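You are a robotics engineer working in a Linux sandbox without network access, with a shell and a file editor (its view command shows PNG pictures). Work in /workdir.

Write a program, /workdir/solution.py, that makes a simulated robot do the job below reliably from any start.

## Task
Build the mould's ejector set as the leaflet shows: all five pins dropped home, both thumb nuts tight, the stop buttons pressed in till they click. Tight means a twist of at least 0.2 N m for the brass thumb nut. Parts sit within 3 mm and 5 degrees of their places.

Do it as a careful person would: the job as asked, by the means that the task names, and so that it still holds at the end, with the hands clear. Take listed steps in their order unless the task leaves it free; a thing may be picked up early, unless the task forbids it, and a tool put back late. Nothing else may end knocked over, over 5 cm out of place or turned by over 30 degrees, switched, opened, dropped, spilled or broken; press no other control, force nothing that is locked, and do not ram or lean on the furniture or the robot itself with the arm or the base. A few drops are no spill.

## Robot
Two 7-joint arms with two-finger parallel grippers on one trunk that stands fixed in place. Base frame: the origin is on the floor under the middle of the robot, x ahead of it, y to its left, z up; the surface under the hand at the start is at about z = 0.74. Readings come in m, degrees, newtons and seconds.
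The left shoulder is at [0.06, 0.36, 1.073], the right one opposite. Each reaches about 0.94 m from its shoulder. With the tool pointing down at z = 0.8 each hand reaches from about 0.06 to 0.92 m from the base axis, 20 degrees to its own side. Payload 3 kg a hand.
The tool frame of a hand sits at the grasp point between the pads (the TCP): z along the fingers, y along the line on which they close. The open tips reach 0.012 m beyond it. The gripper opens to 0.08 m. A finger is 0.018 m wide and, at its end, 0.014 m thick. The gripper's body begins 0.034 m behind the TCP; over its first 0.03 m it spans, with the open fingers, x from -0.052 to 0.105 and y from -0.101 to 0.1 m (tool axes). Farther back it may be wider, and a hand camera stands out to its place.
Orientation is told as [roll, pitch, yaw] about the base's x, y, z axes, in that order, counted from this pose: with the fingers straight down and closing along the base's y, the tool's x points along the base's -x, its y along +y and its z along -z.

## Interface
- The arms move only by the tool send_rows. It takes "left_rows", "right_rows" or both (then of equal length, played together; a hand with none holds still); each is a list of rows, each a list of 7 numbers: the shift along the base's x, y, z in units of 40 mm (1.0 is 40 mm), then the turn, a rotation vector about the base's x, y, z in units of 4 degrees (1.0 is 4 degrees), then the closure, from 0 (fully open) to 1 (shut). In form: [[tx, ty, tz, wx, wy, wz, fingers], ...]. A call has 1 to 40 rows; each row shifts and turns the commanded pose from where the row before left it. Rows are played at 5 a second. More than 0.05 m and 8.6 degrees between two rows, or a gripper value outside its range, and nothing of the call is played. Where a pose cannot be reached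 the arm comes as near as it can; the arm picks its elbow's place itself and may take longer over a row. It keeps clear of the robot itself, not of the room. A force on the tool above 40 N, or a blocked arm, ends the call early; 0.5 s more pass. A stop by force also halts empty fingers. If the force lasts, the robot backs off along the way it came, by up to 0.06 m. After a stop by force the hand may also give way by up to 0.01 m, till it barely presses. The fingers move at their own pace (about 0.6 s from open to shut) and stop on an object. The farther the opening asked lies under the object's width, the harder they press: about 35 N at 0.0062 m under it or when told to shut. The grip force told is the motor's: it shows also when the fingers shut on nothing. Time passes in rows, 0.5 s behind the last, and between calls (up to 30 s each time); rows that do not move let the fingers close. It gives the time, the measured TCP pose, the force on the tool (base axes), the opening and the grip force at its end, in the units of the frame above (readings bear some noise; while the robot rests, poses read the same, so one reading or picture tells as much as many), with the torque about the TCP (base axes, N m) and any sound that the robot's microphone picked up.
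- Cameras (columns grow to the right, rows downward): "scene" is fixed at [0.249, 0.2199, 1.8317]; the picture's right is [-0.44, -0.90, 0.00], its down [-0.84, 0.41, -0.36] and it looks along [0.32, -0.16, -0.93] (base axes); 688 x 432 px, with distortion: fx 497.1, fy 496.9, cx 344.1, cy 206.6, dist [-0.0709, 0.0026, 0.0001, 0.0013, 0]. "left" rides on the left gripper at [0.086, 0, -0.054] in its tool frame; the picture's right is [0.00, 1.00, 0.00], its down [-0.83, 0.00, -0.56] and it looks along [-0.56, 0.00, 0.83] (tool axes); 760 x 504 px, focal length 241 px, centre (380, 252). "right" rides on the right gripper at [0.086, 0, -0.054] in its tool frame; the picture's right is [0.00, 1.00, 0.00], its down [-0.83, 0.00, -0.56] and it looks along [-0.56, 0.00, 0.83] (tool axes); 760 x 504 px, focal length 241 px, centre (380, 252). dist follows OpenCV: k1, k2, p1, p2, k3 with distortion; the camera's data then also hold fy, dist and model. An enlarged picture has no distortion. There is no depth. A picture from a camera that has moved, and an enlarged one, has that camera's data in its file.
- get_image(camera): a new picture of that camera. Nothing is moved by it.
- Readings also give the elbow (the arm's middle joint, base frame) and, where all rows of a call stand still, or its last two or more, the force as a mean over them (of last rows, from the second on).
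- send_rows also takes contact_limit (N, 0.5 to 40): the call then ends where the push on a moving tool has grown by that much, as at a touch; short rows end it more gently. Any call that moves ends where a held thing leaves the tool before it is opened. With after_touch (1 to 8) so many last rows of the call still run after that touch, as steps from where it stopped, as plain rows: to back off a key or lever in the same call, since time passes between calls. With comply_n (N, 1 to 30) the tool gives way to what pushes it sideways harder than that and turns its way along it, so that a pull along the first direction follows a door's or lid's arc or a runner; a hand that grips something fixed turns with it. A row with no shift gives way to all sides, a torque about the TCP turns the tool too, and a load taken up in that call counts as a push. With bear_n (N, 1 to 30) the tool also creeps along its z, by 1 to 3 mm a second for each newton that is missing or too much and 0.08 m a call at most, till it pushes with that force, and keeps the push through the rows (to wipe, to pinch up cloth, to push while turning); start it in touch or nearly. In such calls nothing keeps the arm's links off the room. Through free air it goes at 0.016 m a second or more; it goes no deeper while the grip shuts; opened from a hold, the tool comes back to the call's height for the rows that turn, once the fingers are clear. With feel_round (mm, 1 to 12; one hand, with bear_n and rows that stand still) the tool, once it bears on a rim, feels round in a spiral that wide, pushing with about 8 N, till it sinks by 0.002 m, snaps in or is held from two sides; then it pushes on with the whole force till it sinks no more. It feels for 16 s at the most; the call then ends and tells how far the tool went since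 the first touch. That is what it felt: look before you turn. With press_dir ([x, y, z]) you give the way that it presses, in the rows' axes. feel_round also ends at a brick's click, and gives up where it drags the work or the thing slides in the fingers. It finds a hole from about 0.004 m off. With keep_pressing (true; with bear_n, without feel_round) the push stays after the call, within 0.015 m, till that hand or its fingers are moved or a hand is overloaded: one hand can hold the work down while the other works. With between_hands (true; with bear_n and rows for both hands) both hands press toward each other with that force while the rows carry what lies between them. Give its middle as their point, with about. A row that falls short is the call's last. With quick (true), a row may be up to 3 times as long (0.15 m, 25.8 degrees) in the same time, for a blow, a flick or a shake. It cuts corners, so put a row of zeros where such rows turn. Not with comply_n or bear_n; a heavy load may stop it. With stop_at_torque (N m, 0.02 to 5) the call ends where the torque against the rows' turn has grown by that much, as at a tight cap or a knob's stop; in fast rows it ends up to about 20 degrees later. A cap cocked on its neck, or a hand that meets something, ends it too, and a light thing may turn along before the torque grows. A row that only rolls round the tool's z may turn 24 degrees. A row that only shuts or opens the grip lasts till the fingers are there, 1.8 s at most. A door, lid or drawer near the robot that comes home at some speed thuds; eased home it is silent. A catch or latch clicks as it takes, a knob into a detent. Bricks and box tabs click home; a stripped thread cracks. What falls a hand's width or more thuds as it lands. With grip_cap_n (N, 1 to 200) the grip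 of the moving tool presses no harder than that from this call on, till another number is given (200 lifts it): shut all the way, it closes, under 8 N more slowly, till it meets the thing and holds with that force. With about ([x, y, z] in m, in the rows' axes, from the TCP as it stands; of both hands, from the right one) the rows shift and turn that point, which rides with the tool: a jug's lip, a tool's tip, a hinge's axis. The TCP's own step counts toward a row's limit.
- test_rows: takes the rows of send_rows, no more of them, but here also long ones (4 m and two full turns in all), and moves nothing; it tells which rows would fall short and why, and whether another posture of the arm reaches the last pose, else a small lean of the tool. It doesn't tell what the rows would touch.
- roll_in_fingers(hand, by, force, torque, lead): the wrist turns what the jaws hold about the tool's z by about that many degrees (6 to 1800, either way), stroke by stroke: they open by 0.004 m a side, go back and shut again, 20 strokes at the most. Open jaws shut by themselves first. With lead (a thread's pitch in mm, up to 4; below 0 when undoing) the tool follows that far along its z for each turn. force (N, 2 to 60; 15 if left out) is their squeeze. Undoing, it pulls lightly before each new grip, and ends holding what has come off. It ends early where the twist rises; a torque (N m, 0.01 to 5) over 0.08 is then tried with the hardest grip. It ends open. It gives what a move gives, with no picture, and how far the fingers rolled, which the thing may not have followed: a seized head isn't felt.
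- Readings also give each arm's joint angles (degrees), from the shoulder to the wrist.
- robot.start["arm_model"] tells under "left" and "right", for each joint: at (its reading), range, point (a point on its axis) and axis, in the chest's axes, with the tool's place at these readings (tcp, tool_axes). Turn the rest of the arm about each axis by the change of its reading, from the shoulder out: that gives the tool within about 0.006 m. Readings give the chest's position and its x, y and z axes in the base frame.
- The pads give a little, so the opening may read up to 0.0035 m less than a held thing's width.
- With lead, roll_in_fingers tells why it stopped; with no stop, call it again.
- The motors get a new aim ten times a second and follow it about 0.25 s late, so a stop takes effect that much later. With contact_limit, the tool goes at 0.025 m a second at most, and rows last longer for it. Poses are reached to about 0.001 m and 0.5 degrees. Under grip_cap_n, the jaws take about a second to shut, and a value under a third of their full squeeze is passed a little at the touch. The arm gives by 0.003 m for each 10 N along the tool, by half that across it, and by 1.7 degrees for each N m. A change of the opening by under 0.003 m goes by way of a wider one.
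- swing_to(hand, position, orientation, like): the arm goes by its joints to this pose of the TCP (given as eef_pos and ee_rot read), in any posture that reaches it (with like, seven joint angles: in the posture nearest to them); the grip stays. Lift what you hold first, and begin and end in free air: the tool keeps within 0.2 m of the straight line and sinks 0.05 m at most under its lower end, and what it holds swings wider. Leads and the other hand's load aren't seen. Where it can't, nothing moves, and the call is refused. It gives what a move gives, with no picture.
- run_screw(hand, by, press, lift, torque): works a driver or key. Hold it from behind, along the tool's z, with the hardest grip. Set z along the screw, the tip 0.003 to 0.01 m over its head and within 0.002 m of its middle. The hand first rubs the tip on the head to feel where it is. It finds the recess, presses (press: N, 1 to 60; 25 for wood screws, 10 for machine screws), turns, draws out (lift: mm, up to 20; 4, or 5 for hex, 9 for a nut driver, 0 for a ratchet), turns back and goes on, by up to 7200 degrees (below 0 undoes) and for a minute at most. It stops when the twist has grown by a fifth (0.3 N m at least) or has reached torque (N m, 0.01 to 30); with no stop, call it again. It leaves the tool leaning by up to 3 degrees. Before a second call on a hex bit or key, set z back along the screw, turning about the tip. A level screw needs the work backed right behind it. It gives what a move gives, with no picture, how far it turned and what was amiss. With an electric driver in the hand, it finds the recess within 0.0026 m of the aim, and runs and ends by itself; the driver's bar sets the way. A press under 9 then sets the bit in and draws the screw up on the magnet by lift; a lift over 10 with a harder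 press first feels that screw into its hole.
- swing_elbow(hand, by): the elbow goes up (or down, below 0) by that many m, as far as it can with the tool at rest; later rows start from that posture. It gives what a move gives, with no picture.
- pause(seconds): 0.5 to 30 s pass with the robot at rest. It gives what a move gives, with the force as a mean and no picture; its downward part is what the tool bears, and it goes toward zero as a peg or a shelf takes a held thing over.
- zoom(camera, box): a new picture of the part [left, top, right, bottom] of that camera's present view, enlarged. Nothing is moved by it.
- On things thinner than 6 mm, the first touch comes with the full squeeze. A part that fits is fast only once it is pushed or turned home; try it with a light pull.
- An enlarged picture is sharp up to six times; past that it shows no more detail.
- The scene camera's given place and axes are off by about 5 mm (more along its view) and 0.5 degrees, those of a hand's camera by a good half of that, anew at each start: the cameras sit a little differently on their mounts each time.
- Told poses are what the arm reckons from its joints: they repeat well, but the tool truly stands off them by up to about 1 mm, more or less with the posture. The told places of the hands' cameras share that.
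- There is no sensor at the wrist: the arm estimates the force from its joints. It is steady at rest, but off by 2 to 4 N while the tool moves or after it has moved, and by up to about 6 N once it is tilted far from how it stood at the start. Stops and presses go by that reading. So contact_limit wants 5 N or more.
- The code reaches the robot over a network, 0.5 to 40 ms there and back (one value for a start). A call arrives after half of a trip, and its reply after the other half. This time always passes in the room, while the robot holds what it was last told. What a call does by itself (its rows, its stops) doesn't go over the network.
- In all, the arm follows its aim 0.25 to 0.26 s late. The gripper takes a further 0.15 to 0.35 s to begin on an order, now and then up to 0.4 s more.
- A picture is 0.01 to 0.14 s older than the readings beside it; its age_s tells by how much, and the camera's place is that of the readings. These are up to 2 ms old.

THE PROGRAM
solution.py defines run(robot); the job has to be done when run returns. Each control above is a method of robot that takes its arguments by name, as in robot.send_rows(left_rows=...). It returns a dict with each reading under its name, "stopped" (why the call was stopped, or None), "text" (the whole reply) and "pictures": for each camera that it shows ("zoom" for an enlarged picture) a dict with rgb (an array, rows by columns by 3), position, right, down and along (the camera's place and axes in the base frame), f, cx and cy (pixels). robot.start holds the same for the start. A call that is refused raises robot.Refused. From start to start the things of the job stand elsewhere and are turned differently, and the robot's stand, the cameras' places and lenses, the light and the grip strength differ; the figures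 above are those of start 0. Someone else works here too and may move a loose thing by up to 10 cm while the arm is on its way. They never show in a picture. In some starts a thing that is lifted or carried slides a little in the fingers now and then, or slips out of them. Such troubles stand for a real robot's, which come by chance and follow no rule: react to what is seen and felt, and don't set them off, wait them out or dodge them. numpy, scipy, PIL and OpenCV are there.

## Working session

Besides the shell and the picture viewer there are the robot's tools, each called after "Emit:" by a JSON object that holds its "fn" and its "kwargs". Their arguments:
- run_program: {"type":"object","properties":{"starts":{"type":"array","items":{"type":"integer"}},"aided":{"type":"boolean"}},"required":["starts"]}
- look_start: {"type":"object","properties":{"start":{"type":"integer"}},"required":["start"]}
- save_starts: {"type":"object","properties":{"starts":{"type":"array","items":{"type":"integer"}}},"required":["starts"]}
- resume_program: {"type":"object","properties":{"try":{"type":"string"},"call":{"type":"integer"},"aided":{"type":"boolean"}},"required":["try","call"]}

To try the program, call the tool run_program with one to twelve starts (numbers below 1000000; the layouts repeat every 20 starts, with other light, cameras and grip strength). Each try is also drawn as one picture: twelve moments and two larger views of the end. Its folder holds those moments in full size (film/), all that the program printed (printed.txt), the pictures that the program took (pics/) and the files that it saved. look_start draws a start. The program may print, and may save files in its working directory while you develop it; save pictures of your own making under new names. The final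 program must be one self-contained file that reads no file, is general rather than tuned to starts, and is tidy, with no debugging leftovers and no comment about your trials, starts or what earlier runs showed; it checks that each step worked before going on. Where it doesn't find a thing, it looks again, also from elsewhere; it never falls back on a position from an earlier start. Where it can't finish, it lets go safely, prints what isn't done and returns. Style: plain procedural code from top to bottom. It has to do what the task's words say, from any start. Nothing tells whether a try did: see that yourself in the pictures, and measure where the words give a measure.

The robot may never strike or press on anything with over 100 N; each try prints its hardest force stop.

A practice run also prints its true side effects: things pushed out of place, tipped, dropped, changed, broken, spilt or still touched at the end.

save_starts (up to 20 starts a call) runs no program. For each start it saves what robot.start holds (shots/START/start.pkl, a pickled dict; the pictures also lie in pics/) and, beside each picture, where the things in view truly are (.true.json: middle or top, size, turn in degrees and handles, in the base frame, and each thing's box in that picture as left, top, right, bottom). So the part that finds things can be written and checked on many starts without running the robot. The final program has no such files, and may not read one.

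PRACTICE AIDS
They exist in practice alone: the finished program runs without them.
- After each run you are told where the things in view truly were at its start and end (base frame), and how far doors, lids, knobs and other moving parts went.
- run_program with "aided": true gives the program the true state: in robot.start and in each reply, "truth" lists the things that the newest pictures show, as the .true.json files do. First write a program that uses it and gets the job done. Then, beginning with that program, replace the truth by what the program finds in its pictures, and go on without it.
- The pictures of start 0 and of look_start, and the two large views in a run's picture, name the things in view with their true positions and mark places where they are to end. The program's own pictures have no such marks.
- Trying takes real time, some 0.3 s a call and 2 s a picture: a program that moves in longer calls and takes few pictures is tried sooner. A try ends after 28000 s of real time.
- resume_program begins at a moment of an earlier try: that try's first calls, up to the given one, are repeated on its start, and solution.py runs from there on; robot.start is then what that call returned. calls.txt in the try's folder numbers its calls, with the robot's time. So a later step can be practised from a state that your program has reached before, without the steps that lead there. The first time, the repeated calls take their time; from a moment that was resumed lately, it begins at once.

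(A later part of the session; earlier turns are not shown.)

Emit:
{"fn": "run_program", "kwargs": {"starts": [22,23,24,26,27,32,33,34,36,37,38,39], "aided": true}}

```text
start 22: the program ran to its end; ended at 713 s after 451 calls; force stops 0; side effects: none; picture: runs/024_start22/film.png
truly, at the start (base frame, m): mould core plate middle [0.626, 0.027, 0.803], turned 4.0 degrees; ejector pin middle [0.698, -0.183, 0.79], turned -85.0 degrees; ejector pin middle [0.702, -0.233, 0.79], turned -85.0 degrees; ejector pin middle [0.706, -0.283, 0.79], turned -85.0 degrees; ejector pin middle [0.71, -0.332, 0.79], turned -85.0 degrees; bronze sprue pin middle [0.649, -0.202, 0.79], turned -85.0 degrees; die spring middle [0.527, -0.46, 0.755], turned 27.0 degrees; spacer rail middle [0.608, 0.485, 0.771], turned 42.0 degrees; die spring middle [0.516, -0.256, 0.755], turned -138.0 degrees; spacer rail middle [0.626, 0.267, 0.771], turned 128.0 degrees; red retainer plate middle [0.56, 0.157, 0.757], turned -2.0 degrees; green back plate middle [0.398, 0.211, 0.746], turned -114.0 degrees; brass thumb nut middle [0.534, -0.108, 0.747], turned -173.0 degrees; black stop button middle [0.654, -0.267, 0.78], turned -85.0 degrees; brass thumb nut middle [0.434, -0.13, 0.747], turned 1.0 degrees; black stop button middle [0.659, -0.321, 0.78], turned -85.0 degrees
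truly, at the end (base frame, m): mould core plate middle [0.626, 0.027, 0.803], turned 4.0 degrees; ejector pin middle [0.666, 0.013, 0.811], turned -13.0 degrees; ejector pin middle [0.664, 0.046, 0.811], turned 11.0 degrees; ejector pin middle [0.585, 0.041, 0.811], turned -87.0 degrees; bronze sprue pin middle [0.626, 0.027, 0.811], turned -133.0 degrees; die spring middle [0.557, 0.022, 0.828], turned 31.0 degrees; spacer rail middle [0.622, 0.081, 0.844], turned 4.0 degrees; die spring middle [0.696, 0.032, 0.828], turned -128.0 degrees; spacer rail middle [0.629, -0.029, 0.844], turned -177.0 degrees; red retainer plate middle [0.625, 0.027, 0.86], turned 4.0 degrees; green back plate middle [0.625, 0.027, 0.861], turned -176.0 degrees; brass thumb nut middle [0.598, 0.025, 0.874], turned 159.0 degrees; black stop button middle [0.699, 0.015, 0.867], turned -87.0 degrees; brass thumb nut middle [0.652, 0.028, 0.874], turned -24.0 degrees; black stop button middle [0.551, 0.039, 0.867], turned -86.0 degrees
#451 calls 451 cpu 29 built 15

start 23: the program ran to its end; ended at 664 s after 423 calls; force stops 0; side effects: none; picture: runs/024_start23/film.png
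truly, at the start (base frame, m): mould core plate middle [0.61, -0.075, 0.803], turned -103.0 degrees; ejector pin middle [0.75, -0.273, 0.79], turned -96.0 degrees; ejector pin middle [0.745, -0.323, 0.79], turned -96.0 degrees; ejector pin middle [0.739, -0.373, 0.79], turned -96.0 degrees; ejector pin middle [0.734, -0.422, 0.79], turned -96.0 degrees; bronze sprue pin middle [0.699, -0.283, 0.79], turned -96.0 degrees; die spring middle [0.505, -0.336, 0.755], turned 126.0 degrees; spacer rail middle [0.483, 0.068, 0.771], turned -6.0 degrees; die spring middle [0.468, -0.066, 0.755], turned -167.0 degrees; spacer rail middle [0.84, 0.395, 0.771], turned 69.0 degrees; red retainer plate middle [0.668, 0.148, 0.757], turned 136.0 degrees; green back plate middle [0.564, 0.453, 0.746], turned 131.0 degrees; brass thumb nut middle [0.453, -0.181, 0.747], turned -118.0 degrees; black stop button middle [0.692, -0.348, 0.78], turned -96.0 degrees; brass thumb nut middle [0.515, -0.25, 0.747], turned 16.0 degrees; black stop button middle [0.686, -0.402, 0.78], turned -96.0 degrees
truly, at the end (base frame, m): mould core plate middle [0.61, -0.075, 0.803], turned -103.0 degrees; ejector pin middle [0.603, -0.033, 0.811], turned 2.0 degrees; ejector pin middle [0.585, -0.111, 0.811], turned -104.0 degrees; bronze sprue pin middle [0.61, -0.076, 0.811], turned -144.0 degrees; spacer rail middle [0.557, -0.063, 0.844], turned 77.0 degrees; die spring middle [0.595, -0.143, 0.828], turned -172.0 degrees; spacer rail middle [0.84, 0.395, 0.771], turned 69.0 degrees; red retainer plate middle [0.61, -0.076, 0.86], turned 77.0 degrees; green back plate middle [0.61, -0.076, 0.861], turned 77.0 degrees; brass thumb nut middle [0.616, -0.049, 0.874], turned -139.0 degrees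; black stop button middle [0.643, -0.008, 0.867], turned 157.0 degrees; brass thumb nut middle [0.604, -0.102, 0.874], turned -8.0 degrees; black stop button middle [0.578, -0.143, 0.867], turned -93.0 degrees
#412 Trying again: the left hand did not get to its place
#414 Trying again: the left hand did not get to its place
#416 Trying again: the left hand did not get to its place
#418 Trying again: the left hand did not get to its place
#420 Trying again: the left hand did not get to its place
#422 Trying again: the left hand did not get to its place
#422 Not done: the rail could not be put in
#423 calls 423 cpu 28 built 14

start 24: the program ran to its end; ended at 682 s after 438 calls; force stops 0; side effects: none; picture: runs/024_start24/film.png
truly, at the start (base frame, m): mould core plate middle [0.507, 0.014, 0.803], turned 98.0 degrees; ejector pin middle [0.616, -0.163, 0.79], turned -87.0 degrees; ejector pin middle [0.618, -0.213, 0.79], turned -87.0 degrees; ejector pin middle [0.621, -0.263, 0.79], turned -87.0 degrees; ejector pin middle [0.624, -0.312, 0.79], turned -87.0 degrees; bronze sprue pin middle [0.567, -0.18, 0.79], turned -87.0 degrees; die spring middle [0.612, 0.003, 0.755], turned 99.0 degrees; spacer rail middle [0.412, 0.485, 0.771], turned -60.0 degrees; die spring middle [0.495, -0.155, 0.755], turned -146.0 degrees; spacer rail middle [0.696, 0.374, 0.771], turned -23.0 degrees; red retainer plate middle [0.354, 0.071, 0.757], turned -111.0 degrees; green back plate middle [0.601, 0.251, 0.746], turned -170.0 degrees; brass thumb nut middle [0.462, -0.216, 0.747], turned -44.0 degrees; black stop button middle [0.57, -0.245, 0.78], turned -87.0 degrees; brass thumb nut middle [0.373, -0.212, 0.747], turned 62.0 degrees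; black stop button middle [0.573, -0.3, 0.78], turned -87.0 degrees
truly, at the end (base frame, m): mould core plate middle [0.507, 0.014, 0.803], turned 98.0 degrees; ejector pin middle [0.519, 0.056, 0.811], turned -36.0 degrees; ejector pin middle [0.485, 0.051, 0.811], turned -68.0 degrees; ejector pin middle [0.496, -0.028, 0.811], turned -95.0 degrees; bronze sprue pin middle [0.507, 0.013, 0.811], turned 21.0 degrees; die spring middle [0.498, 0.084, 0.828], turned 96.0 degrees; spacer rail middle [0.562, 0.021, 0.844], turned -83.0 degrees; die spring middle [0.517, -0.055, 0.828], turned -154.0 degrees; spacer rail middle [0.453, 0.007, 0.844], turned -82.0 degrees; red retainer plate middle [0.507, 0.014, 0.86], turned -83.0 degrees; green back plate middle [0.507, 0.014, 0.861], turned 97.0 degrees; brass thumb nut middle [0.504, 0.04, 0.874], turned -71.0 degrees; black stop button middle [0.514, 0.088, 0.867], turned 178.0 degrees; brass thumb nut middle [0.511, -0.013, 0.874], turned 30.0 degrees; black stop button middle [0.5, -0.061, 0.867], turned -84.0 degrees
#438 calls 438 cpu 31 built 15

start 26: the program ran to its end; ended at 727 s after 457 calls; force stops 0; side effects: none; picture: runs/024_start26/film.png
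truly, at the start (base frame, m): mould core plate middle [0.491, -0.022, 0.803], turned -11.0 degrees; ejector pin middle [0.539, -0.151, 0.79], turned -80.0 degrees; ejector pin middle [0.547, -0.2, 0.79], turned -80.0 degrees; ejector pin middle [0.556, -0.249, 0.79], turned -80.0 degrees; ejector pin middle [0.564, -0.298, 0.79], turned -80.0 degrees; bronze sprue pin middle [0.492, -0.174, 0.79], turned -80.0 degrees; die spring middle [0.394, -0.243, 0.755], turned -140.0 degrees; spacer rail middle [0.46, 0.485, 0.771], turned 174.0 degrees; die spring middle [0.54, 0.099, 0.755], turned -42.0 degrees; spacer rail middle [0.729, 0.43, 0.771], turned 118.0 degrees; red retainer plate middle [0.543, 0.162, 0.757], turned 1.0 degrees; green back plate middle [0.578, 0.378, 0.746], turned 155.0 degrees; brass thumb nut middle [0.632, -0.093, 0.747], turned 79.0 degrees; black stop button middle [0.503, -0.238, 0.78], turned -80.0 degrees; brass thumb nut middle [0.488, -0.37, 0.747], turned -165.0 degrees; black stop button middle [0.512, -0.292, 0.78], turned -80.0 degrees
truly, at the end (base frame, m): mould core plate middle [0.491, -0.022, 0.803], turned -11.0 degrees; ejector pin middle [0.527, -0.046, 0.811], turned -27.0 degrees; ejector pin middle [0.533, -0.012, 0.811], turned 11.0 degrees; bronze sprue pin middle [0.491, -0.022, 0.811], turned -142.0 degrees; die spring middle [0.56, -0.035, 0.828], turned -141.0 degrees; spacer rail middle [0.501, 0.032, 0.844], turned 169.0 degrees; die spring middle [0.422, -0.01, 0.828], turned -32.0 degrees; spacer rail middle [0.48, -0.076, 0.844], turned 169.0 degrees; red retainer plate middle [0.49, -0.022, 0.86], turned -11.0 degrees; green back plate middle [0.491, -0.022, 0.861], turned 169.0 degrees; brass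 thumb nut middle [0.464, -0.017, 0.874], turned 51.0 degrees; black stop button middle [0.559, -0.052, 0.867], turned -101.0 degrees; brass thumb nut middle [0.517, -0.027, 0.874], turned 171.0 degrees; black stop button middle [0.422, 0.008, 0.867], turned -81.0 degrees; pin block middle [0.528, -0.228, 0.76], turned -80.0 degrees
#75    SLIP #75 the red slipped out of the fingers [542. 160. 794. -89.   0.  -0.] [491. -31. 942. -99.   0.  -0.]
#78       truth red retainer plate [0.527, 0.102, 0.757] -2.0 0 [0.74, 0.775]
#78 Trying again: the red slipped out of the fingers
#457 calls 457 cpu 36 built 15

start 27: the program ran to its end; ended at 675 s after 429 calls; force stops 0; side effects: none; picture: runs/024_start27/film.png
truly, at the start (base frame, m): mould core plate middle [0.492, -0.086, 0.803], turned -81.0 degrees; ejector pin middle [0.537, -0.24, 0.79], turned -85.0 degrees; ejector pin middle [0.541, -0.289, 0.79], turned -85.0 degrees; ejector pin middle [0.546, -0.339, 0.79], turned -85.0 degrees; ejector pin middle [0.55, -0.389, 0.79], turned -85.0 degrees; bronze sprue pin middle [0.488, -0.259, 0.79], turned -85.0 degrees; die spring middle [0.65, -0.346, 0.755], turned -154.0 degrees; spacer rail middle [0.465, 0.126, 0.771], turned 147.0 degrees; die spring middle [0.541, -0.508, 0.755], turned -121.0 degrees; spacer rail middle [0.357, 0.27, 0.771], turned -156.0 degrees; red retainer plate middle [0.338, -0.144, 0.757], turned 76.0 degrees; green back plate middle [0.307, 0.088, 0.746], turned -122.0 degrees; brass thumb nut middle [0.307, -0.316, 0.747], turned 148.0 degrees; black stop button middle [0.494, -0.324, 0.78], turned -85.0 degrees; brass thumb nut middle [0.651, -0.302, 0.747], turned 101.0 degrees; black stop button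 middle [0.499, -0.378, 0.78], turned -85.0 degrees
truly, at the end (base frame, m): mould core plate middle [0.492, -0.086, 0.803], turned -81.0 degrees; ejector pin middle [0.481, -0.129, 0.811], turned -21.0 degrees; spacer rail middle [0.546, -0.078, 0.844], turned 99.0 degrees; die spring middle [0.503, -0.156, 0.828], turned -121.0 degrees; spacer rail middle [0.437, -0.095, 0.844], turned -81.0 degrees; red retainer plate middle [0.492, -0.086, 0.86], turned 99.0 degrees; green back plate middle [0.492, -0.086, 0.861], turned -81.0 degrees; brass thumb nut middle [0.488, -0.06, 0.874], turned 105.0 degrees; black stop button middle [0.487, -0.161, 0.867], turned -61.0 degrees; brass thumb nut middle [0.496, -0.113, 0.874], turned 81.0 degrees; black stop button middle [0.497, -0.012, 0.867], turned -81.0 degrees; pin block middle [0.52, -0.316, 0.76], turned -85.0 degrees
#429 calls 429 cpu 28 built 15

start 32: the program ran to its end; ended at 774 s after 518 calls; force stops 0; side effects: mould rail1 is still touched; picture: runs/024_start32/film.png
truly, at the start (base frame, m): mould core plate middle [0.498, -0.055, 0.803], turned -177.0 degrees; ejector pin middle [0.608, -0.234, 0.79], turned -122.0 degrees; ejector pin middle [0.582, -0.276, 0.79], turned -122.0 degrees; ejector pin middle [0.555, -0.319, 0.79], turned -122.0 degrees; ejector pin middle [0.529, -0.361, 0.79], turned -122.0 degrees; bronze sprue pin middle [0.558, -0.22, 0.79], turned -122.0 degrees; die spring middle [0.753, -0.105, 0.755], turned 122.0 degrees; spacer rail middle [0.712, 0.325, 0.771], turned 96.0 degrees; die spring middle [0.765, 0.059, 0.755], turned -144.0 degrees; spacer rail middle [0.502, 0.203, 0.771], turned 59.0 degrees; red retainer plate middle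 [0.689, 0.191, 0.757], turned 2.0 degrees; green back plate middle [0.502, 0.423, 0.746], turned 162.0 degrees; brass thumb nut middle [0.637, -0.443, 0.747], turned -63.0 degrees; black stop button middle [0.523, -0.276, 0.78], turned -122.0 degrees; brass thumb nut middle [0.693, -0.037, 0.747], turned -121.0 degrees; black stop button middle [0.495, -0.322, 0.78], turned -122.0 degrees
truly, at the end (base frame, m): mould core plate middle [0.498, -0.056, 0.803], turned -177.0 degrees; ejector pin middle [0.459, -0.074, 0.811], turned -80.0 degrees; bronze sprue pin middle [0.498, -0.055, 0.811], turned -161.0 degrees; die spring middle [0.429, -0.06, 0.828], turned 125.0 degrees; spacer rail middle [0.5, -0.111, 0.844], turned -177.0 degrees; die spring middle [0.569, -0.051, 0.828], turned -142.0 degrees; spacer rail middle [0.429, 0.52, 1.048], turned -180.0 degrees; red retainer plate middle [0.498, -0.055, 0.86], turned 3.0 degrees; green back plate middle [0.498, -0.055, 0.861], turned -177.0 degrees; brass thumb nut middle [0.471, -0.057, 0.874], turned -81.0 degrees; black stop button middle [0.424, -0.043, 0.867], turned -127.0 degrees; brass thumb nut middle [0.525, -0.054, 0.874], turned -143.0 degrees; black stop button middle [0.572, -0.067, 0.867], turned -117.0 degrees; pin block middle [0.548, -0.285, 0.76], turned -122.0 degrees
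#78    SLIP #78 the red slipped out of the fingers [690. 191. 794. -87.   0.   0.] [690. 189. 942. -87.   0.  -0.]
#81       truth red retainer plate [0.695, 0.191, 0.757] 2.0 0 [0.74, 0.775]
#81 Trying again: the red slipped out of the fingers
#517 Not done: the rail does not go in
#518 calls 518 cpu 35 built 14

start 33: the program ran to its end; ended at 90 s after 49 calls; force stops 0; side effects: none; picture: runs/024_start33/film.png
truly, at the start (base frame, m): mould core plate middle [0.549, -0.022, 0.803], turned -95.0 degrees; ejector pin middle [0.469, -0.19, 0.79], turned -60.0 degrees; ejector pin middle [0.493, -0.234, 0.79], turned -60.0 degrees; ejector pin middle [0.518, -0.277, 0.79], turned -60.0 degrees; ejector pin middle [0.543, -0.321, 0.79], turned -60.0 degrees; bronze sprue pin middle [0.433, -0.228, 0.79], turned -60.0 degrees; die spring middle [0.426, 0.015, 0.755], turned 129.0 degrees; spacer rail middle [0.326, 0.35, 0.771], turned -42.0 degrees; die spring middle [0.286, -0.229, 0.755], turned 101.0 degrees; spacer rail middle [0.631, 0.313, 0.771], turned 125.0 degrees; red retainer plate middle [0.464, 0.134, 0.757], turned 0.0 degrees; green back plate middle [0.378, 0.229, 0.746], turned -7.0 degrees; brass thumb nut middle [0.626, -0.317, 0.747], turned -51.0 degrees; black stop button middle [0.465, -0.285, 0.78], turned -60.0 degrees; brass thumb nut middle [0.286, -0.037, 0.747], turned 108.0 degrees; black stop button middle [0.492, -0.332, 0.78], turned -60.0 degrees
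truly, at the end (base frame, m): mould core plate middle [0.549, -0.022, 0.803], turned -95.0 degrees; ejector pin middle [0.469, -0.19, 0.79], turned -60.0 degrees; ejector pin middle [0.493, -0.234, 0.79], turned -60.0 degrees; ejector pin middle [0.518, -0.277, 0.79], turned -60.0 degrees; ejector pin middle [0.543, -0.321, 0.79], turned -60.0 degrees; bronze sprue pin middle [0.433, -0.228, 0.79], turned -60.0 degrees; die spring middle [0.544, -0.091, 0.828], turned 120.0 degrees; spacer rail middle [0.326, 0.35, 0.771], turned -42.0 degrees; die spring middle [0.286, -0.229, 0.755], turned 101.0 degrees; spacer rail middle [0.631, 0.313, 0.771], turned 125.0 degrees; red retainer plate middle [0.464, 0.134, 0.757], turned 0.0 degrees; green back plate middle [0.378, 0.229, 0.746], turned -7.0 degrees; brass thumb nut middle [0.626, -0.317, 0.747], turned -51.0 degrees; black stop button middle [0.465, -0.285, 0.78], turned -60.0 degrees; brass thumb nut middle [0.286, -0.037, 0.747], turned 108.0 degrees; black stop button middle [0.492, -0.332, 0.78], turned -60.0 degrees
#48 Trying again: no place to look at the spring from
#48 Trying again: no place to look at the spring from
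#48 Trying again: no place to look at the spring from
#48 Trying again: no place to look at the spring from
#48 Trying again: no place to look at the spring from
#48 Trying again: no place to look at the spring from
#48 Not done: the spring could not be put in
#49 calls 49 cpu 9 built 1

start 34: the program ran to its end; ended at 698 s after 441 calls; force stops 0; side effects: none; picture: runs/024_start34/film.png
truly, at the start (base frame, m): mould core plate middle [0.524, -0.011, 0.803], turned 174.0 degrees; ejector pin middle [0.535, -0.182, 0.79], turned -80.0 degrees; ejector pin middle [0.544, -0.232, 0.79], turned -80.0 degrees; ejector pin middle [0.553, -0.281, 0.79], turned -80.0 degrees; ejector pin middle [0.562, -0.33, 0.79], turned -80.0 degrees; bronze sprue pin middle [0.488, -0.206, 0.79], turned -80.0 degrees; die spring middle [0.406, 0.139, 0.755], turned -172.0 degrees; spacer rail middle [0.309, 0.512, 0.771], turned -130.0 degrees; die spring middle [0.319, -0.148, 0.755], turned -37.0 degrees; spacer rail middle [0.631, 0.492, 0.771], turned -144.0 degrees; red retainer plate middle [0.561, 0.268, 0.757], turned -61.0 degrees; green back plate middle [0.412, 0.295, 0.746], turned -119.0 degrees; brass thumb nut middle [0.319, -0.332, 0.747], turned 174.0 degrees; black stop button middle [0.5, -0.27, 0.78], turned -80.0 degrees; brass thumb nut middle [0.389, 0.097, 0.747], turned 78.0 degrees; black stop button middle [0.51, -0.324, 0.78], turned -80.0 degrees
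truly, at the end (base frame, m): mould core plate middle [0.524, -0.011, 0.803], turned 174.0 degrees; ejector pin middle [0.487, 0.009, 0.811], turned -6.0 degrees; ejector pin middle [0.483, -0.024, 0.811], turned -7.0 degrees; bronze sprue pin middle [0.525, -0.012, 0.811], turned -136.0 degrees; die spring middle [0.594, -0.019, 0.828], turned -169.0 degrees; spacer rail middle [0.53, 0.043, 0.844], turned 174.0 degrees; die spring middle [0.455, -0.004, 0.828], turned -30.0 degrees; spacer rail middle [0.519, -0.066, 0.844], turned 174.0 degrees; red retainer plate middle [0.525, -0.012, 0.86], turned -6.0 degrees; green back plate middle [0.525, -0.012, 0.861], turned 174.0 degrees; brass thumb nut middle [0.552, -0.015, 0.874], turned 145.0 degrees; black stop button middle [0.454, 0.012, 0.867], turned 24.0 degrees; brass thumb nut middle [0.498, -0.009, 0.874], turned 52.0 degrees; black stop button middle [0.596, -0.036, 0.867], turned -76.0 degrees; pin block middle [0.525, -0.261, 0.76], turned -80.0 degrees
#441 calls 441 cpu 26 built 15

start 36: the program ran to its end; ended at 186 s after 110 calls; force stops 1, the hardest at 40 N; side effects: none; picture: runs/024_start36/film.png
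truly, at the start (base frame, m): mould core plate middle [0.527, 0.086, 0.803], turned -98.0 degrees; ejector pin middle [0.654, -0.084, 0.79], turned -87.0 degrees; ejector pin middle [0.657, -0.134, 0.79], turned -87.0 degrees; ejector pin middle [0.659, -0.184, 0.79], turned -87.0 degrees; ejector pin middle [0.662, -0.234, 0.79], turned -87.0 degrees; bronze sprue pin middle [0.605, -0.101, 0.79], turned -87.0 degrees; die spring middle [0.495, -0.078, 0.755], turned 112.0 degrees; spacer rail middle [0.45, 0.552, 0.771], turned 118.0 degrees; die spring middle [0.62, -0.342, 0.755], turned -50.0 degrees; spacer rail middle [0.848, 0.366, 0.771], turned -7.0 degrees; red retainer plate middle [0.509, 0.265, 0.757], turned 4.0 degrees; green back plate middle [0.593, 0.386, 0.746], turned -13.0 degrees; brass thumb nut middle [0.763, -0.01, 0.747], turned -46.0 degrees; black stop button middle [0.608, -0.166, 0.78], turned -87.0 degrees; brass thumb nut middle [0.458, -0.164, 0.747], turned 38.0 degrees; black stop button middle [0.611, -0.221, 0.78], turned -87.0 degrees
truly, at the end (base frame, m): mould core plate middle [0.527, 0.086, 0.803], turned -98.0 degrees; ejector pin middle [0.654, -0.084, 0.79], turned -87.0 degrees; ejector pin middle [0.657, -0.134, 0.79], turned -87.0 degrees; ejector pin middle [0.659, -0.184, 0.79], turned -87.0 degrees; ejector pin middle [0.662, -0.234, 0.79], turned -87.0 degrees; bronze sprue pin middle [0.605, -0.101, 0.79], turned -87.0 degrees; die spring middle [0.518, 0.017, 0.828], turned 120.0 degrees; spacer rail middle [0.45, 0.552, 0.771], turned 118.0 degrees; die spring middle [0.649, -0.317, 0.749], turned -104.0 degrees; spacer rail middle [0.848, 0.366, 0.771], turned -7.0 degrees; red retainer plate middle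 [0.509, 0.265, 0.757], turned 4.0 degrees; green back plate middle [0.593, 0.386, 0.746], turned -13.0 degrees; brass thumb nut middle [0.763, -0.01, 0.747], turned -46.0 degrees; black stop button middle [0.608, -0.166, 0.78], turned -87.0 degrees; brass thumb nut middle [0.458, -0.164, 0.747], turned 38.0 degrees; black stop button middle [0.611, -0.221, 0.78], turned -87.0 degrees
#37    SLIP #37 the spring slipped out of the fingers [ 620. -343.  793.   10.   -0.    0.] [ 563. -142.  907.   11.   -0.   -0.]
#40       truth die spring [0.495, -0.078, 0.755] 112.0 0 [0.74, 0.77]
#40       truth die spring [0.69, -0.355, 0.749] 58.0 90 [0.736, 0.763]
#40 Trying again: the spring slipped out of the fingers
#74 Trying again: the spring has moved
#83 Trying again: the fingers did not close on the spring
#87 Trying again: the spring has moved
#96 Trying again: the fingers did not close on the spring
#105 Trying again: the fingers did not close on the spring
#109 Trying again: the spring has moved
#109 Not done: the spring could not be put in
#110 calls 110 cpu 16 built 1

start 37: the program ran to its end; ended at 702 s after 448 calls; force stops 0; side effects: none; picture: runs/024_start37/film.png
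truly, at the start (base frame, m): mould core plate middle [0.532, -0.053, 0.803], turned 180.0 degrees; ejector pin middle [0.619, -0.232, 0.79], turned -104.0 degrees; ejector pin middle [0.607, -0.28, 0.79], turned -104.0 degrees; ejector pin middle [0.595, -0.329, 0.79], turned -104.0 degrees; ejector pin middle [0.583, -0.377, 0.79], turned -104.0 degrees; bronze sprue pin middle [0.567, -0.234, 0.79], turned -104.0 degrees; die spring middle [0.577, -0.527, 0.755], turned 28.0 degrees; spacer rail middle [0.44, 0.362, 0.771], turned -113.0 degrees; die spring middle [0.779, -0.41, 0.755], turned 65.0 degrees; spacer rail middle [0.609, 0.163, 0.771], turned -170.0 degrees; red retainer plate middle [0.392, 0.19, 0.757], turned -52.0 degrees; green back plate middle [0.327, -0.015, 0.746], turned -93.0 degrees; brass thumb nut middle [0.469, -0.47, 0.747], turned -31.0 degrees; black stop button middle [0.551, -0.297, 0.78], turned -104.0 degrees; brass thumb nut middle [0.526, -0.51, 0.747], turned 66.0 degrees; black stop button middle [0.538, -0.351, 0.78], turned -104.0 degrees
truly, at the end (base frame, m): mould core plate middle [0.532, -0.053, 0.803], turned 180.0 degrees; ejector pin middle [0.493, -0.07, 0.811], turned -75.0 degrees; bronze sprue pin middle [0.533, -0.053, 0.811], turned -165.0 degrees; die spring middle [0.462, -0.052, 0.828], turned 28.0 degrees; spacer rail middle [0.532, 0.002, 0.844], turned 180.0 degrees; spacer rail middle [0.531, -0.108, 0.844], turned 180.0 degrees; red retainer plate middle [0.532, -0.053, 0.86], turned 180.0 degrees; green back plate middle [0.532, -0.054, 0.861], turned 180.0 degrees; brass thumb nut middle [0.559, -0.053, 0.874], turned -60.0 degrees; black stop button middle [0.459, -0.037, 0.867], turned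 -110.0 degrees; brass thumb nut middle [0.505, -0.053, 0.874], turned 42.0 degrees; black stop button middle [0.605, -0.07, 0.867], turned -100.0 degrees; pin block middle [0.578, -0.299, 0.76], turned -104.0 degrees
#289 Trying again: the nut has moved
#291 Trying again: the nut is not where it was
#448 calls 448 cpu 28 built 15

start 38: the program ran to its end; ended at 656 s after 408 calls; force stops 0; side effects: none; picture: runs/024_start38/film.png
truly, at the start (base frame, m): mould core plate middle [0.439, -0.081, 0.803], turned -10.0 degrees; ejector pin middle [0.514, -0.214, 0.79], turned -93.0 degrees; ejector pin middle [0.511, -0.264, 0.79], turned -93.0 degrees; ejector pin middle [0.509, -0.314, 0.79], turned -93.0 degrees; ejector pin middle [0.506, -0.364, 0.79], turned -93.0 degrees; bronze sprue pin middle [0.463, -0.227, 0.79], turned -93.0 degrees; die spring middle [0.65, -0.112, 0.755], turned -29.0 degrees; spacer rail middle [0.411, 0.05, 0.771], turned -1.0 degrees; die spring middle [0.353, -0.205, 0.755], turned 109.0 degrees; spacer rail middle [0.598, 0.068, 0.771], turned 159.0 degrees; red retainer plate middle [0.519, 0.199, 0.757], turned -5.0 degrees; green back plate middle [0.502, 0.399, 0.746], turned 33.0 degrees; brass thumb nut middle [0.744, -0.343, 0.747], turned -49.0 degrees; black stop button middle [0.46, -0.291, 0.78], turned -93.0 degrees; brass thumb nut middle [0.345, -0.3, 0.747], turned -22.0 degrees; black stop button middle [0.457, -0.346, 0.78], turned -93.0 degrees
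truly, at the end (base frame, m): mould core plate middle [0.439, -0.081, 0.803], turned -10.0 degrees; ejector pin middle [0.397, -0.092, 0.811], turned 169.0 degrees; ejector pin middle [0.403, -0.058, 0.811], turned -63.0 degrees; ejector pin middle [0.482, -0.072, 0.811], turned -74.0 degrees; ejector pin middle [0.476, -0.105, 0.811], turned -28.0 degrees; bronze sprue pin middle [0.44, -0.082, 0.811], turned -139.0 degrees; die spring middle [0.508, -0.093, 0.828], turned -30.0 degrees; spacer rail middle [0.411, 0.05, 0.771], turned -1.0 degrees; die spring middle [0.37, -0.07, 0.828], turned 110.0 degrees; spacer rail middle [0.449, -0.027, 0.844], turned 170.0 degrees; red retainer plate middle [0.44, -0.082, 0.86], turned -10.0 degrees; green back plate middle [0.44, -0.082, 0.861], turned -10.0 degrees; brass thumb nut middle [0.466, -0.086, 0.874], turned -79.0 degrees; black stop button middle [0.509, -0.11, 0.867], turned 11.0 degrees; brass thumb nut middle [0.413, -0.077, 0.874], turned -56.0 degrees; black stop button middle [0.37, -0.053, 0.867], turned -89.0 degrees
#407 Not done: there is no room to take the rail
#408 calls 408 cpu 28 built 14

start 39: the program ran to its end; ended at 720 s after 476 calls; force stops 0; side effects: none; picture: runs/024_start39/film.png
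truly, at the start (base frame, m): mould core plate middle [0.528, -0.016, 0.803], turned 134.0 degrees; ejector pin middle [0.683, -0.21, 0.79], turned -92.0 degrees; ejector pin middle [0.681, -0.26, 0.79], turned -92.0 degrees; ejector pin middle [0.679, -0.31, 0.79], turned -92.0 degrees; ejector pin middle [0.677, -0.36, 0.79], turned -92.0 degrees; bronze sprue pin middle [0.632, -0.223, 0.79], turned -92.0 degrees; die spring middle [0.694, 0.121, 0.755], turned -163.0 degrees; spacer rail middle [0.653, 0.47, 0.771], turned -165.0 degrees; die spring middle [0.578, -0.453, 0.755], turned -52.0 degrees; spacer rail middle [0.579, 0.381, 0.771], turned 168.0 degrees; red retainer plate middle [0.64, 0.193, 0.757], turned 8.0 degrees; green back plate middle [0.489, 0.298, 0.746], turned 170.0 degrees; brass thumb nut middle [0.549, -0.198, 0.747], turned -6.0 degrees; black stop button middle [0.63, -0.288, 0.78], turned -92.0 degrees; brass thumb nut middle [0.7, -0.075, 0.747], turned -126.0 degrees; black stop button middle [0.628, -0.343, 0.78], turned -92.0 degrees
truly, at the end (base frame, m): mould core plate middle [0.528, -0.016, 0.803], turned 134.0 degrees; ejector pin middle [0.488, 0.001, 0.811], turned -127.0 degrees; ejector pin middle [0.544, -0.056, 0.811], turned -89.0 degrees; bronze sprue pin middle [0.528, -0.016, 0.811], turned 23.0 degrees; die spring middle [0.577, -0.067, 0.828], turned -156.0 degrees; spacer rail middle [0.568, 0.023, 0.844], turned 134.0 degrees; spacer rail middle [0.489, -0.053, 0.844], turned 134.0 degrees; red retainer plate middle [0.528, -0.015, 0.86], turned -46.0 degrees; green back plate middle [0.529, -0.016, 0.861], turned 134.0 degrees; brass thumb nut middle [0.51, 0.004, 0.874], turned -17.0 degrees;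 black stop button middle [0.49, 0.048, 0.867], turned -147.0 degrees; brass thumb nut middle [0.547, -0.035, 0.874], turned -162.0 degrees; black stop button middle [0.567, -0.08, 0.867], turned -96.0 degrees
#476 calls 476 cpu 28 built 15
```

```bash
cd /workdir; tail -25 runs/024_start23/detail.txt | cut -c1-330; echo; echo ------32; grep -n "== rail" runs/024_start32/detail.txt; tail -48 runs/024_start32/detail.txt | cut -c1-200; echo -----38; tail -22 runs/024_start38/detail.txt | cut -c1-250
```

```text
== button (-73, 16.5, 858.0)  #368 t=590
    fit #370 rack [-1.48 -1.36  0.  ] [0.  0.  0.1] share 1.00 [ 718.2 -345.5  740. ] 0.3s
    fit #370 rack [-0. -0.  0.] [0. 0. 0.] share 1.00 [ 718.2 -345.5  740. ] 0.2s
    fit #372 button [-0.31 -1.25 -0.  ] [0. 0. 0.] share 0.62 [ 685.7 -402.1  771. ] 0.1s
   got #376 right [ 686.1 -402.6  819.5    3.8    0.4   -0.1] w 15.0
    fit #378 green [-0.3   0.12  0.16] [ 0.    0.   -0.26] share 0.60 [609.3 -75.6 855.2] 0.3s
    fit #379 button held [0. 0. 0.] [-0.  0. -0.] share 0.00 [ 576.4 -142.1  879.3] 0.0s
      #382 send_rows heard: snap | stopped in row 5 (right hand): the force on the tool changed by as much as was asked; the commanded pose now lies on the row's line, as far along as the tool got
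   short -0.4 True [-1.2, -2.0, 0.2]
== rail (0, 55, 813.0)  #386 t=613
    fit #388 rail [ 0.44 -0.11  0.  ] [ 0.    0.   -0.33] share 0.93 [482.5  68.1 740. ] 0.2s
    fit #390 rail [-0.42  0.11  0.  ] [0.   0.   0.03] share 0.95 [482.1  68.3 740. ] 0.1s
   got #394 right [482.8  68.2 825.8  -6.6   0.    0. ] w 17.9
    fit #396 core [-0.43 -0.21 -0.03] [0.   0.   0.04] share 0.30 [609.6 -75.8 740. ] 0.4s
    fit #398 rail held [-0.43  0.11  0.3 ] [-0.05 -0.38 -0.03] share 0.87 [554.7 -62.  838.9] 0.2s
   short -0.5 False [-2.0, -1.2, 2.1]
== rail (0, -55, 813.0)  #409 t=642
Trying again: the left hand did not get to its place
Trying again: the left hand did not get to its place
Trying again: the left hand did not get to its place
Trying again: the left hand did not get to its place
Trying again: the left hand did not get to its place
Trying again: the left hand did not get to its place
Not done: the rail could not be put in
calls 423 cpu 28 built 14

------32
116:== rail (0, 55, 813.0)  #419 t=659
123:== rail (0, -55, 813.0)  #440 t=693
== button (73, -16.5, 858.0)  #381 t=613
    fit #383 rack [-1.51 -0.42  0.  ] [ 0.    0.   -0.18] share 1.00 [ 548.1 -284.9  740. ] 0.3s
    fit #383 rack [0. 0. 0.] [0. 0. 0.] share 1.00 [ 548.1 -284.9  740. ] 0.2s
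    fit #385 button [-0.13 -1.25  0.  ] [ 0.  0. -0.] share 0.62 [ 523.3 -275.2  771. ] 0.1s
   got #392 right [ 522.7 -275.5  819.3  118.3    0.3   -0.1] w 15.0
    fit #394 green [-0.31 -0.03 -0.04] [ 0.    0.   -0.22] share 0.89 [497.7 -55.7 855. ] 0.3s
    fit #395 button held [-1.57  0.15  1.34] [-0.    0.04 -0.  ] share 0.75 [422.6 -42.3 877.3] 0.0s
      #397 send_rows heard: snap | stopped in row 5 (right hand): the force on the tool changed by as much as was asked; the commanded pose now lies on the row's line, as far along as the tool got
   short -0.2 True [1.0, 0.0, 0.6]
== button (-73, 16.5, 858.0)  #401 t=637
    fit #403 rack [-2.22 -0.27  0.  ] [ 0.    0.   -0.23] share 1.00 [ 548.  -285.1  740. ] 0.3s
    fit #403 rack [0. 0. 0.] [ 0.  0. -0.] share 1.00 [ 548.  -285.1  740. ] 0.2s
    fit #405 button [-0.19 -1.37  0.  ] [ 0.  0. -0.] share 0.64 [ 494.1 -322.1  771. ] 0.1s
   got #409 right [ 494.3 -321.8  819.7  108.5    0.1    0.4] w 14.7
    fit #411 green [-0.42  0.06  0.31] [ 0.    0.   -0.34] share 0.57 [497.9 -55.8 855.3] 0.2s
    fit #412 button held [-1.79  0.16  1.32] [-0.    0.15 -0.  ] share 0.82 [570.7 -66.9 877.3] 0.0s
      #415 send_rows heard: snap | stopped in row 5 (right hand): the force on the tool changed by as much as was asked; the commanded pose now lies on the row's line, as far along as the tool got
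   short -0.2 True [-1.1, -0.1, -1.2]
== rail (0, 55, 813.0)  #419 t=659
    fit #422 rail [ 0.09 -0.02  0.  ] [0.   0.   0.04] share 0.85 [712.  325.5 740. ] 0.2s
    fit #424 rail [1.92 0.36 0.  ] [0.   0.   0.07] share 0.78 [712.5 323.6 740. ] 0.1s
   got #430 left [712.  324.5 825.1 -83.6   0.2   0.1] w 17.8
    fit #432 core [ 0.4  -0.97 -0.99] [0.   0.   0.49] share 0.71 [497.  -54.8 739. ] 0.3s
    fit #434 rail held [-0.35  0.96  0.58] [ 0.01  0.43 -0.45] share 0.95 [ 499.8 -108.1  837.4] 0.2s
   short 0.4 True [1.2, -0.2, -3.6]
== rail (0, -55, 813.0)  #440 t=693
    fit #442 rail [0.34 0.55 0.  ] [0. 0. 0.] share 0.92 [501.8 203.1 740. ] 0.2s
    fit #444 rail [1.08 0.34 0.  ] [ 0.    0.   -0.02] share 0.77 [501.5 201.9 740. ] 0.2s
   got #449 left [ 501.3  201.7  825.1 -119.7    0.1    0. ] w 17.8
    fit #451 core [-2.49  0.03 -0.15] [0.   0.   0.56] share 0.65 [499.9 -55.6 739.9] 0.3s
    fit #453 rail held [-1.02  0.9   0.48] [ 0.    0.02 -0.46] share 0.98 [495.8  -1.3 839.3] 0.2s
   short 12.5 True [1.1, -0.4, -3.3]
    fit #462 rail held [ 0.04 -0.05  0.34] [0.01 0.53 0.02] share 0.98 [496.3  -0.6 835.6] 0.2s
   short 12.2 True [0.6, -0.2, -3.8]
    fit #471 rail held [-0.09  0.08 -0.33] [ 0.01  0.11 -0.1 ] share 1.00 [496.7  -1.3 836.3] 0.2s
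   short 12.5 True [1.0, 1.0, -4.6]
    fit #480 rail held [-0.01 -0.03  0.15] [0.   0.14 0.03] share 0.97 [497.8  -0.6 835.3] 0.2s
   short 12.3 True [-0.3, -0.5, -2.9]
    fit #489 rail held [-0.03  0.   -0.15] [ 0.   -0.07 -0.02] share 0.95 [495.4  -1.1 835.4] 0.2s
   short 12.7 True [0.0, -0.3, -3.4]
    fit #495 rail held [0.08 0.02 3.93] [ 0.03 -0.21 -0.02] share 0.98 [495.7  -1.9 831.8] 0.2s
   short 12.4 True [0.1, 0.2, -4.3]
    fit #504 rail held [-0.02 -0.01 -0.12] [ 0.05  0.15 -0.  ] share 0.96 [496.4   0.2 835.7] 0.2s
   short 12.8 True [0.5, 1.0, -4.3]
    fit #509 rail held [-0.02  0.02 -0.04] [ 0.03 -0.05  0.  ] share 0.97 [497.8  -0.7 835.4] 0.2s
   short 12.5 True [0.9, 0.4, -4.7]
Not done: the rail does not go in
calls 518 cpu 35 built 14
-----38
    fit #355 button held [-1.08 -0.04  1.07] [0.   0.02 0.  ] share 0.77 [ 509.1 -108.5  878.3] 0.0s
      #357 send_rows heard: snap | stopped in row 5 (right hand): the force on the tool changed by as much as was asked; the commanded pose now lies on the row's line, as far along as the tool got
   short -0.8 True [-0.7, 0.6, 1.8]
== button (-73, 16.5, 858.0)  #361 t=591
    fit #363 rack [-0.5   0.05  0.  ] [ 0.    0.   -0.08] share 0.96 [ 485.9 -287.7  740. ] 0.2s
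    fit #365 button [ 0.48 -0.94  0.  ] [ 0.  0. -0.] share 0.72 [ 456.4 -346.5  771. ] 0.1s
   got #369 right [ 456.  -346.7  818.8   96.6    0.3    0.1] w 14.8
    fit #371 green [ 0.69 -0.69  0.36] [ 0.   0.  -0.2] share 0.99 [439.7 -82.2 855.4] 0.3s
    fit #372 button held [-0.86  0.21  1.17] [-0.   -0.25  0.  ] share 0.90 [369.6 -52.6 878.1] 0.0s
      #379 send_rows heard: snap | stopped in row 5 (right hand): the force on the tool changed by as much as was asked; the commanded pose now lies on the row's line, as far along as the tool got
   short -0.6 True [0.2, -0.7, 0.7]
== rail (0, 55, 813.0)  #383 t=617
    fit #386 rail [0.16 0.23 0.  ] [0.   0.   0.34] share 0.86 [597.3  67.  740. ] 0.2s
    fit #388 rail [-0.1   0.23  0.  ] [ 0.    0.   -0.07] share 0.91 [597.2  67.3 740. ] 0.1s
   got #392 left [597.1  67.1 825.1 -21.3   0.2   0. ] w 17.9
    fit #394 core [-0.57 -0.05 -0.04] [ 0.    0.   -0.13] share 0.27 [438.5 -81.4 740. ] 0.3s
    fit #396 rail held [-0.35 -0.21  0.38] [ 0.   -0.31  0.06] share 0.85 [448.9 -26.6 839. ] 0.2s
   short -0.4 False [1.3, -1.0, -4.6]
== rail (0, -55, 813.0)  #405 t=649
    fit #407 rail [-0.02  0.25  0.  ] [ 0.    0.   -0.13] share 0.80 [411.1  49.5 740. ] 0.2s
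Not done: there is no room to take the rail
calls 408 cpu 28 built 14
```

```bash
cd /workdir; grep -h "twist" runs/024_start*/detail.txt | cut -c1-150; cat dev/nut2.py; python3 dev/nut2.py 024_start22 024_start23 024_start24 024_start26 024_start27 024_start32 024_start34 024_start37 024_start38 024_start39 2>&1 | tail -30; grep -h "heard" runs/024_start*/detail.txt | cut -c1-150 | sed 's/#[0-9]*//' | sort | uniq -c | sort -rn | head -20
```

```text
   twist [-0.02 -0.07 -0.02  0.08  0.15  0.13  0.16  0.16  0.26  0.32  0.36  0.39  0.48  0.47  0.47  0.34]
   twist [0.21 0.22 0.13 0.13 0.37 0.36 0.34 0.32 0.25 0.26 0.38 0.44 0.53 0.58 0.43 0.39]
   twist [0.09 0.13 0.06 0.07 0.18 0.29 0.25 0.29 0.33 0.29 0.28 0.26 0.16 0.11 0.11 0.09]
   twist [-0.03 -0.01 -0.07 -0.01  0.13  0.25  0.22  0.28  0.24  0.25  0.12  0.03 -0.03  0.    0.13  0.19]
   twist [0.12 0.1  0.17 0.12 0.24 0.14 0.04 0.   0.05 0.13 0.34 0.34 0.12 0.11 0.2  0.35]
   twist [ 0.01  0.01  0.06 -0.01  0.33  0.12  0.32  0.21  0.26  0.27  0.26  0.31  0.22  0.01 -0.06  0.13]
   twist [-0.05  0.01 -0.11 -0.09  0.04 -0.1   0.03  0.14  0.16  0.24  0.25  0.18  0.15  0.13  0.13  0.  ]
   twist [-0.13 -0.34 -0.17 -0.08  0.06  0.04  0.04 -0.01  0.15  0.16  0.24  0.26  0.24  0.13  0.14 -0.01]
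   twist [0.29 0.03 0.08 0.18 0.38 0.41 0.33 0.16 0.29 0.37 0.22 0.15 0.25 0.11 0.25 0.26]
   twist [-0.09 -0.1   0.04 -0.06 -0.01  0.22  0.06  0.18  0.07  0.14 -0.04  0.41  0.23  0.21  0.09  0.42]
   twist [0.28 0.34 0.32 0.25 0.25 0.3  0.32 0.33 0.35 0.44 0.37 0.55 0.66 0.58 0.57 0.59]
   twist [0.1  0.13 0.15 0.13 0.32 0.38 0.41 0.34 0.41 0.45 0.35 0.3  0.32 0.35 0.27 0.35]
   twist [-0.06 -0.06 -0.02 -0.02  0.04  0.02 -0.04  0.2   0.22  0.33  0.43  0.41  0.48  0.5   0.57  0.42]
   twist [0.26 0.24 0.16 0.15 0.49 0.44 0.43 0.25 0.23 0.08 0.07 0.25 0.32 0.36 0.47 0.45]
   twist [-0.01 -0.11  0.09  0.11  0.05  0.09  0.2  -0.04  0.42  0.3   0.5   0.28  0.3   0.19  0.34  0.22]
   twist [-0.04  0.06  0.01  0.08  0.43  0.39  0.35  0.22  0.24  0.22  0.24 -0.01  0.02  0.19  0.25  0.34]
   twist [ 0.02  0.15  0.06 -0.07  0.17  0.09  0.23  0.23  0.19  0.37  0.38  0.49  0.54  0.45  0.29  0.41]
   twist [ 0.08  0.09 -0.01  0.12  0.32  0.29  0.6   0.35  0.33  0.33  0.29  0.25  0.14  0.33  0.36  0.41]
   twist [-0.14 -0.12 -0.19 -0.23  0.03  0.11  0.05  0.03  0.14  0.28  0.32  0.49  0.48  0.42  0.39  0.6 ]
   twist [-0.11 -0.09 -0.03  0.08  0.22  0.32  0.3   0.38  0.46  0.53  0.47  0.55  0.48  0.31  0.2   0.22]
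import pickle,sys,numpy as np
wrap=lambda a:(a+180)%360-180
for run in sys.argv[1:]:
    L=pickle.load(open(f'/workdir/runs/{run}/log.pkl','rb')); prev=None; cur=None; rows=[]
    for e in L['log']:
        if e[0]=='call' and e[2]=='send_rows':
            r=e[4]
            if 'stop_at_torque' in e[3]:
                h='right' if abs(r['right_eef_pos'][2]-0.885)<0.01 else 'left'
                f=lambda r:[x for x in r.get('truth',[]) if 'nut' in x['name'] and np.hypot(*(np.array(x['centre'][:2])-r[h+'_eef_pos'][:2]))<0.01]
                a,b=f(prev),f(r)
                if a and b:
                    key=tuple(np.round(np.array(b[0]['centre'][:2])*50))
                    if cur is None or np.hypot(*(np.array(b[0]['centre'][:2])-cur))>0.02:
                        cur=np.array(b[0]['centre'][:2]); tot=0; last=a[0]['yaw']; print('\n',run,h,'grip',r[h+'_grip_force'],end=': ')
                    dh=(prev[h+'_ee_rot'][2]-r[h+'_ee_rot'][2]+3)%360-3
                    back=wrap(last-a[0]['yaw']); d=(a[0]['yaw']-b[0]['yaw']+20)%360-20; tot+=d+back; last=b[0]['yaw']
                    print('%s%d/%d%s%s'%('' if e[3]['stop_at_torque']==0.2 else 'S',d,dh,'!' if r['stopped'] else '','(%+d)'%back if abs(back)>1 else ''),end=' ')
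                    if r['stopped'] or d<100: print('[%d z%d]'%(tot,1000*b[0]['centre'][2]),end=' ')
            prev=r

 024_start22 right grip 33.2: S58/57 [58 z880] S264/264 S265/265 S265/264 S264/264 S265/264 S263/263 S263/264 S263/263 
 024_start22 right grip 33.5: S95/95 [95 z880] S264/263 S264/264 S264/264 S265/264 S264/263 S264/264 S263/263 S237/241 
 024_start23 right grip 22.2: S55/55 [55 z880] S263/263 S265/264 S264/264 S264/264 S264/264 S260/264 S266/264 S265/264 
 024_start23 right grip 22.3: S167/167 S264/264 S259/264 S265/264 S264/263 S264/263 S258/264 S265/263 S167/167 
 024_start24 right grip 31.8: S43/42 [43 z880] S265/264 S265/264 S263/263 S263/264 S264/264 S265/264 S265/264 S265/264 S17/26 [2176 z874] 
 024_start24 right grip 31.6: S176/175 S264/263 S265/264 S264/264 S265/264 S264/263 S264/263 S265/264 S150/159 
 024_start26 right grip 34.6: S90/89 [90 z880] S264/264 S265/264 S264/264 S265/264 S264/264 S261/264 S265/264 S240/244 
 024_start26 right grip 35.2: S186/185 S264/264 S262/264 S264/264 S265/264 S264/264 S264/264 S262/264 S149/149 
 024_start27 right grip 27.1: S56/56 [56 z880] S264/264 S265/265 S265/264 S264/264 S261/264 S265/264 S264/264 S262/264 
 024_start27 left grip 26.6: S187/189 S264/263 S265/264 S264/264 S264/264 S262/264 S265/264 S265/264 S137/145 
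 024_start32 right grip 25.3: S54/53 [54 z880] S264/263 S265/264 S264/264 S266/265 S265/264 S263/263 S264/264 S263/264 
 024_start32 right grip 24.5: S206/206 S263/263 S263/263 S264/263 S265/264 S264/264 S264/264 S262/264 S129/129! [2183 z874] 
 024_start34 left grip 42.2: S221/221 S264/263 S264/264 S264/263 S263/264 S264/264 S266/265 S264/263 S103/114 
 024_start34 left grip 42.0: S168/168 S265/264 S265/264(+2) S265/264(+2) S265/264 S265/264 S262/263 S264/264 S163/166 
 024_start37 right grip 34.3: S53/52 [53 z880] S263/264 S266/264 S267/264 S265/264 S265/265 S265/264 S260/264 S263/263 
 024_start37 right grip 33.9: S102/104 S266/265 S266/264 S265/264 S265/264 S264/264 S260/264 S265/263 S226/230 
 024_start38 right grip 40.3: S53/53 [53 z880] S264/264(+2) S264/263(+3) S264/264(+2) S265/264(+2) S264/264 S263/263 S264/264 S263/263(+2) 
 024_start38 left grip 40.0: S218/217 S264/263 S264/264 S264/264 S264/264 S264/264 S264/264 S265/265 S111/117 
 024_start39 right grip 44.3: S32/31 [32 z880] S263/263 S265/264 S265/264 S264/264 S265/264 S265/265 S264/264 S264/264 S38/37 [2185 z874] 
 024_start39 right grip 44.6: S177/176 S264/264 S265/265 S264/264 S264/264 S266/264 S265/264 S264/263 S149/158      11        send_rows heard: snap
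      9        send_rows heard: snap | stopped in row 5 (right hand): the force on the tool changed by as much as was asked; the commanded pose now lies o
      1        send_rows heard: thud | stopped in row 13 (left hand): the held thing left the tool; the commanded pose is now the measured one
```

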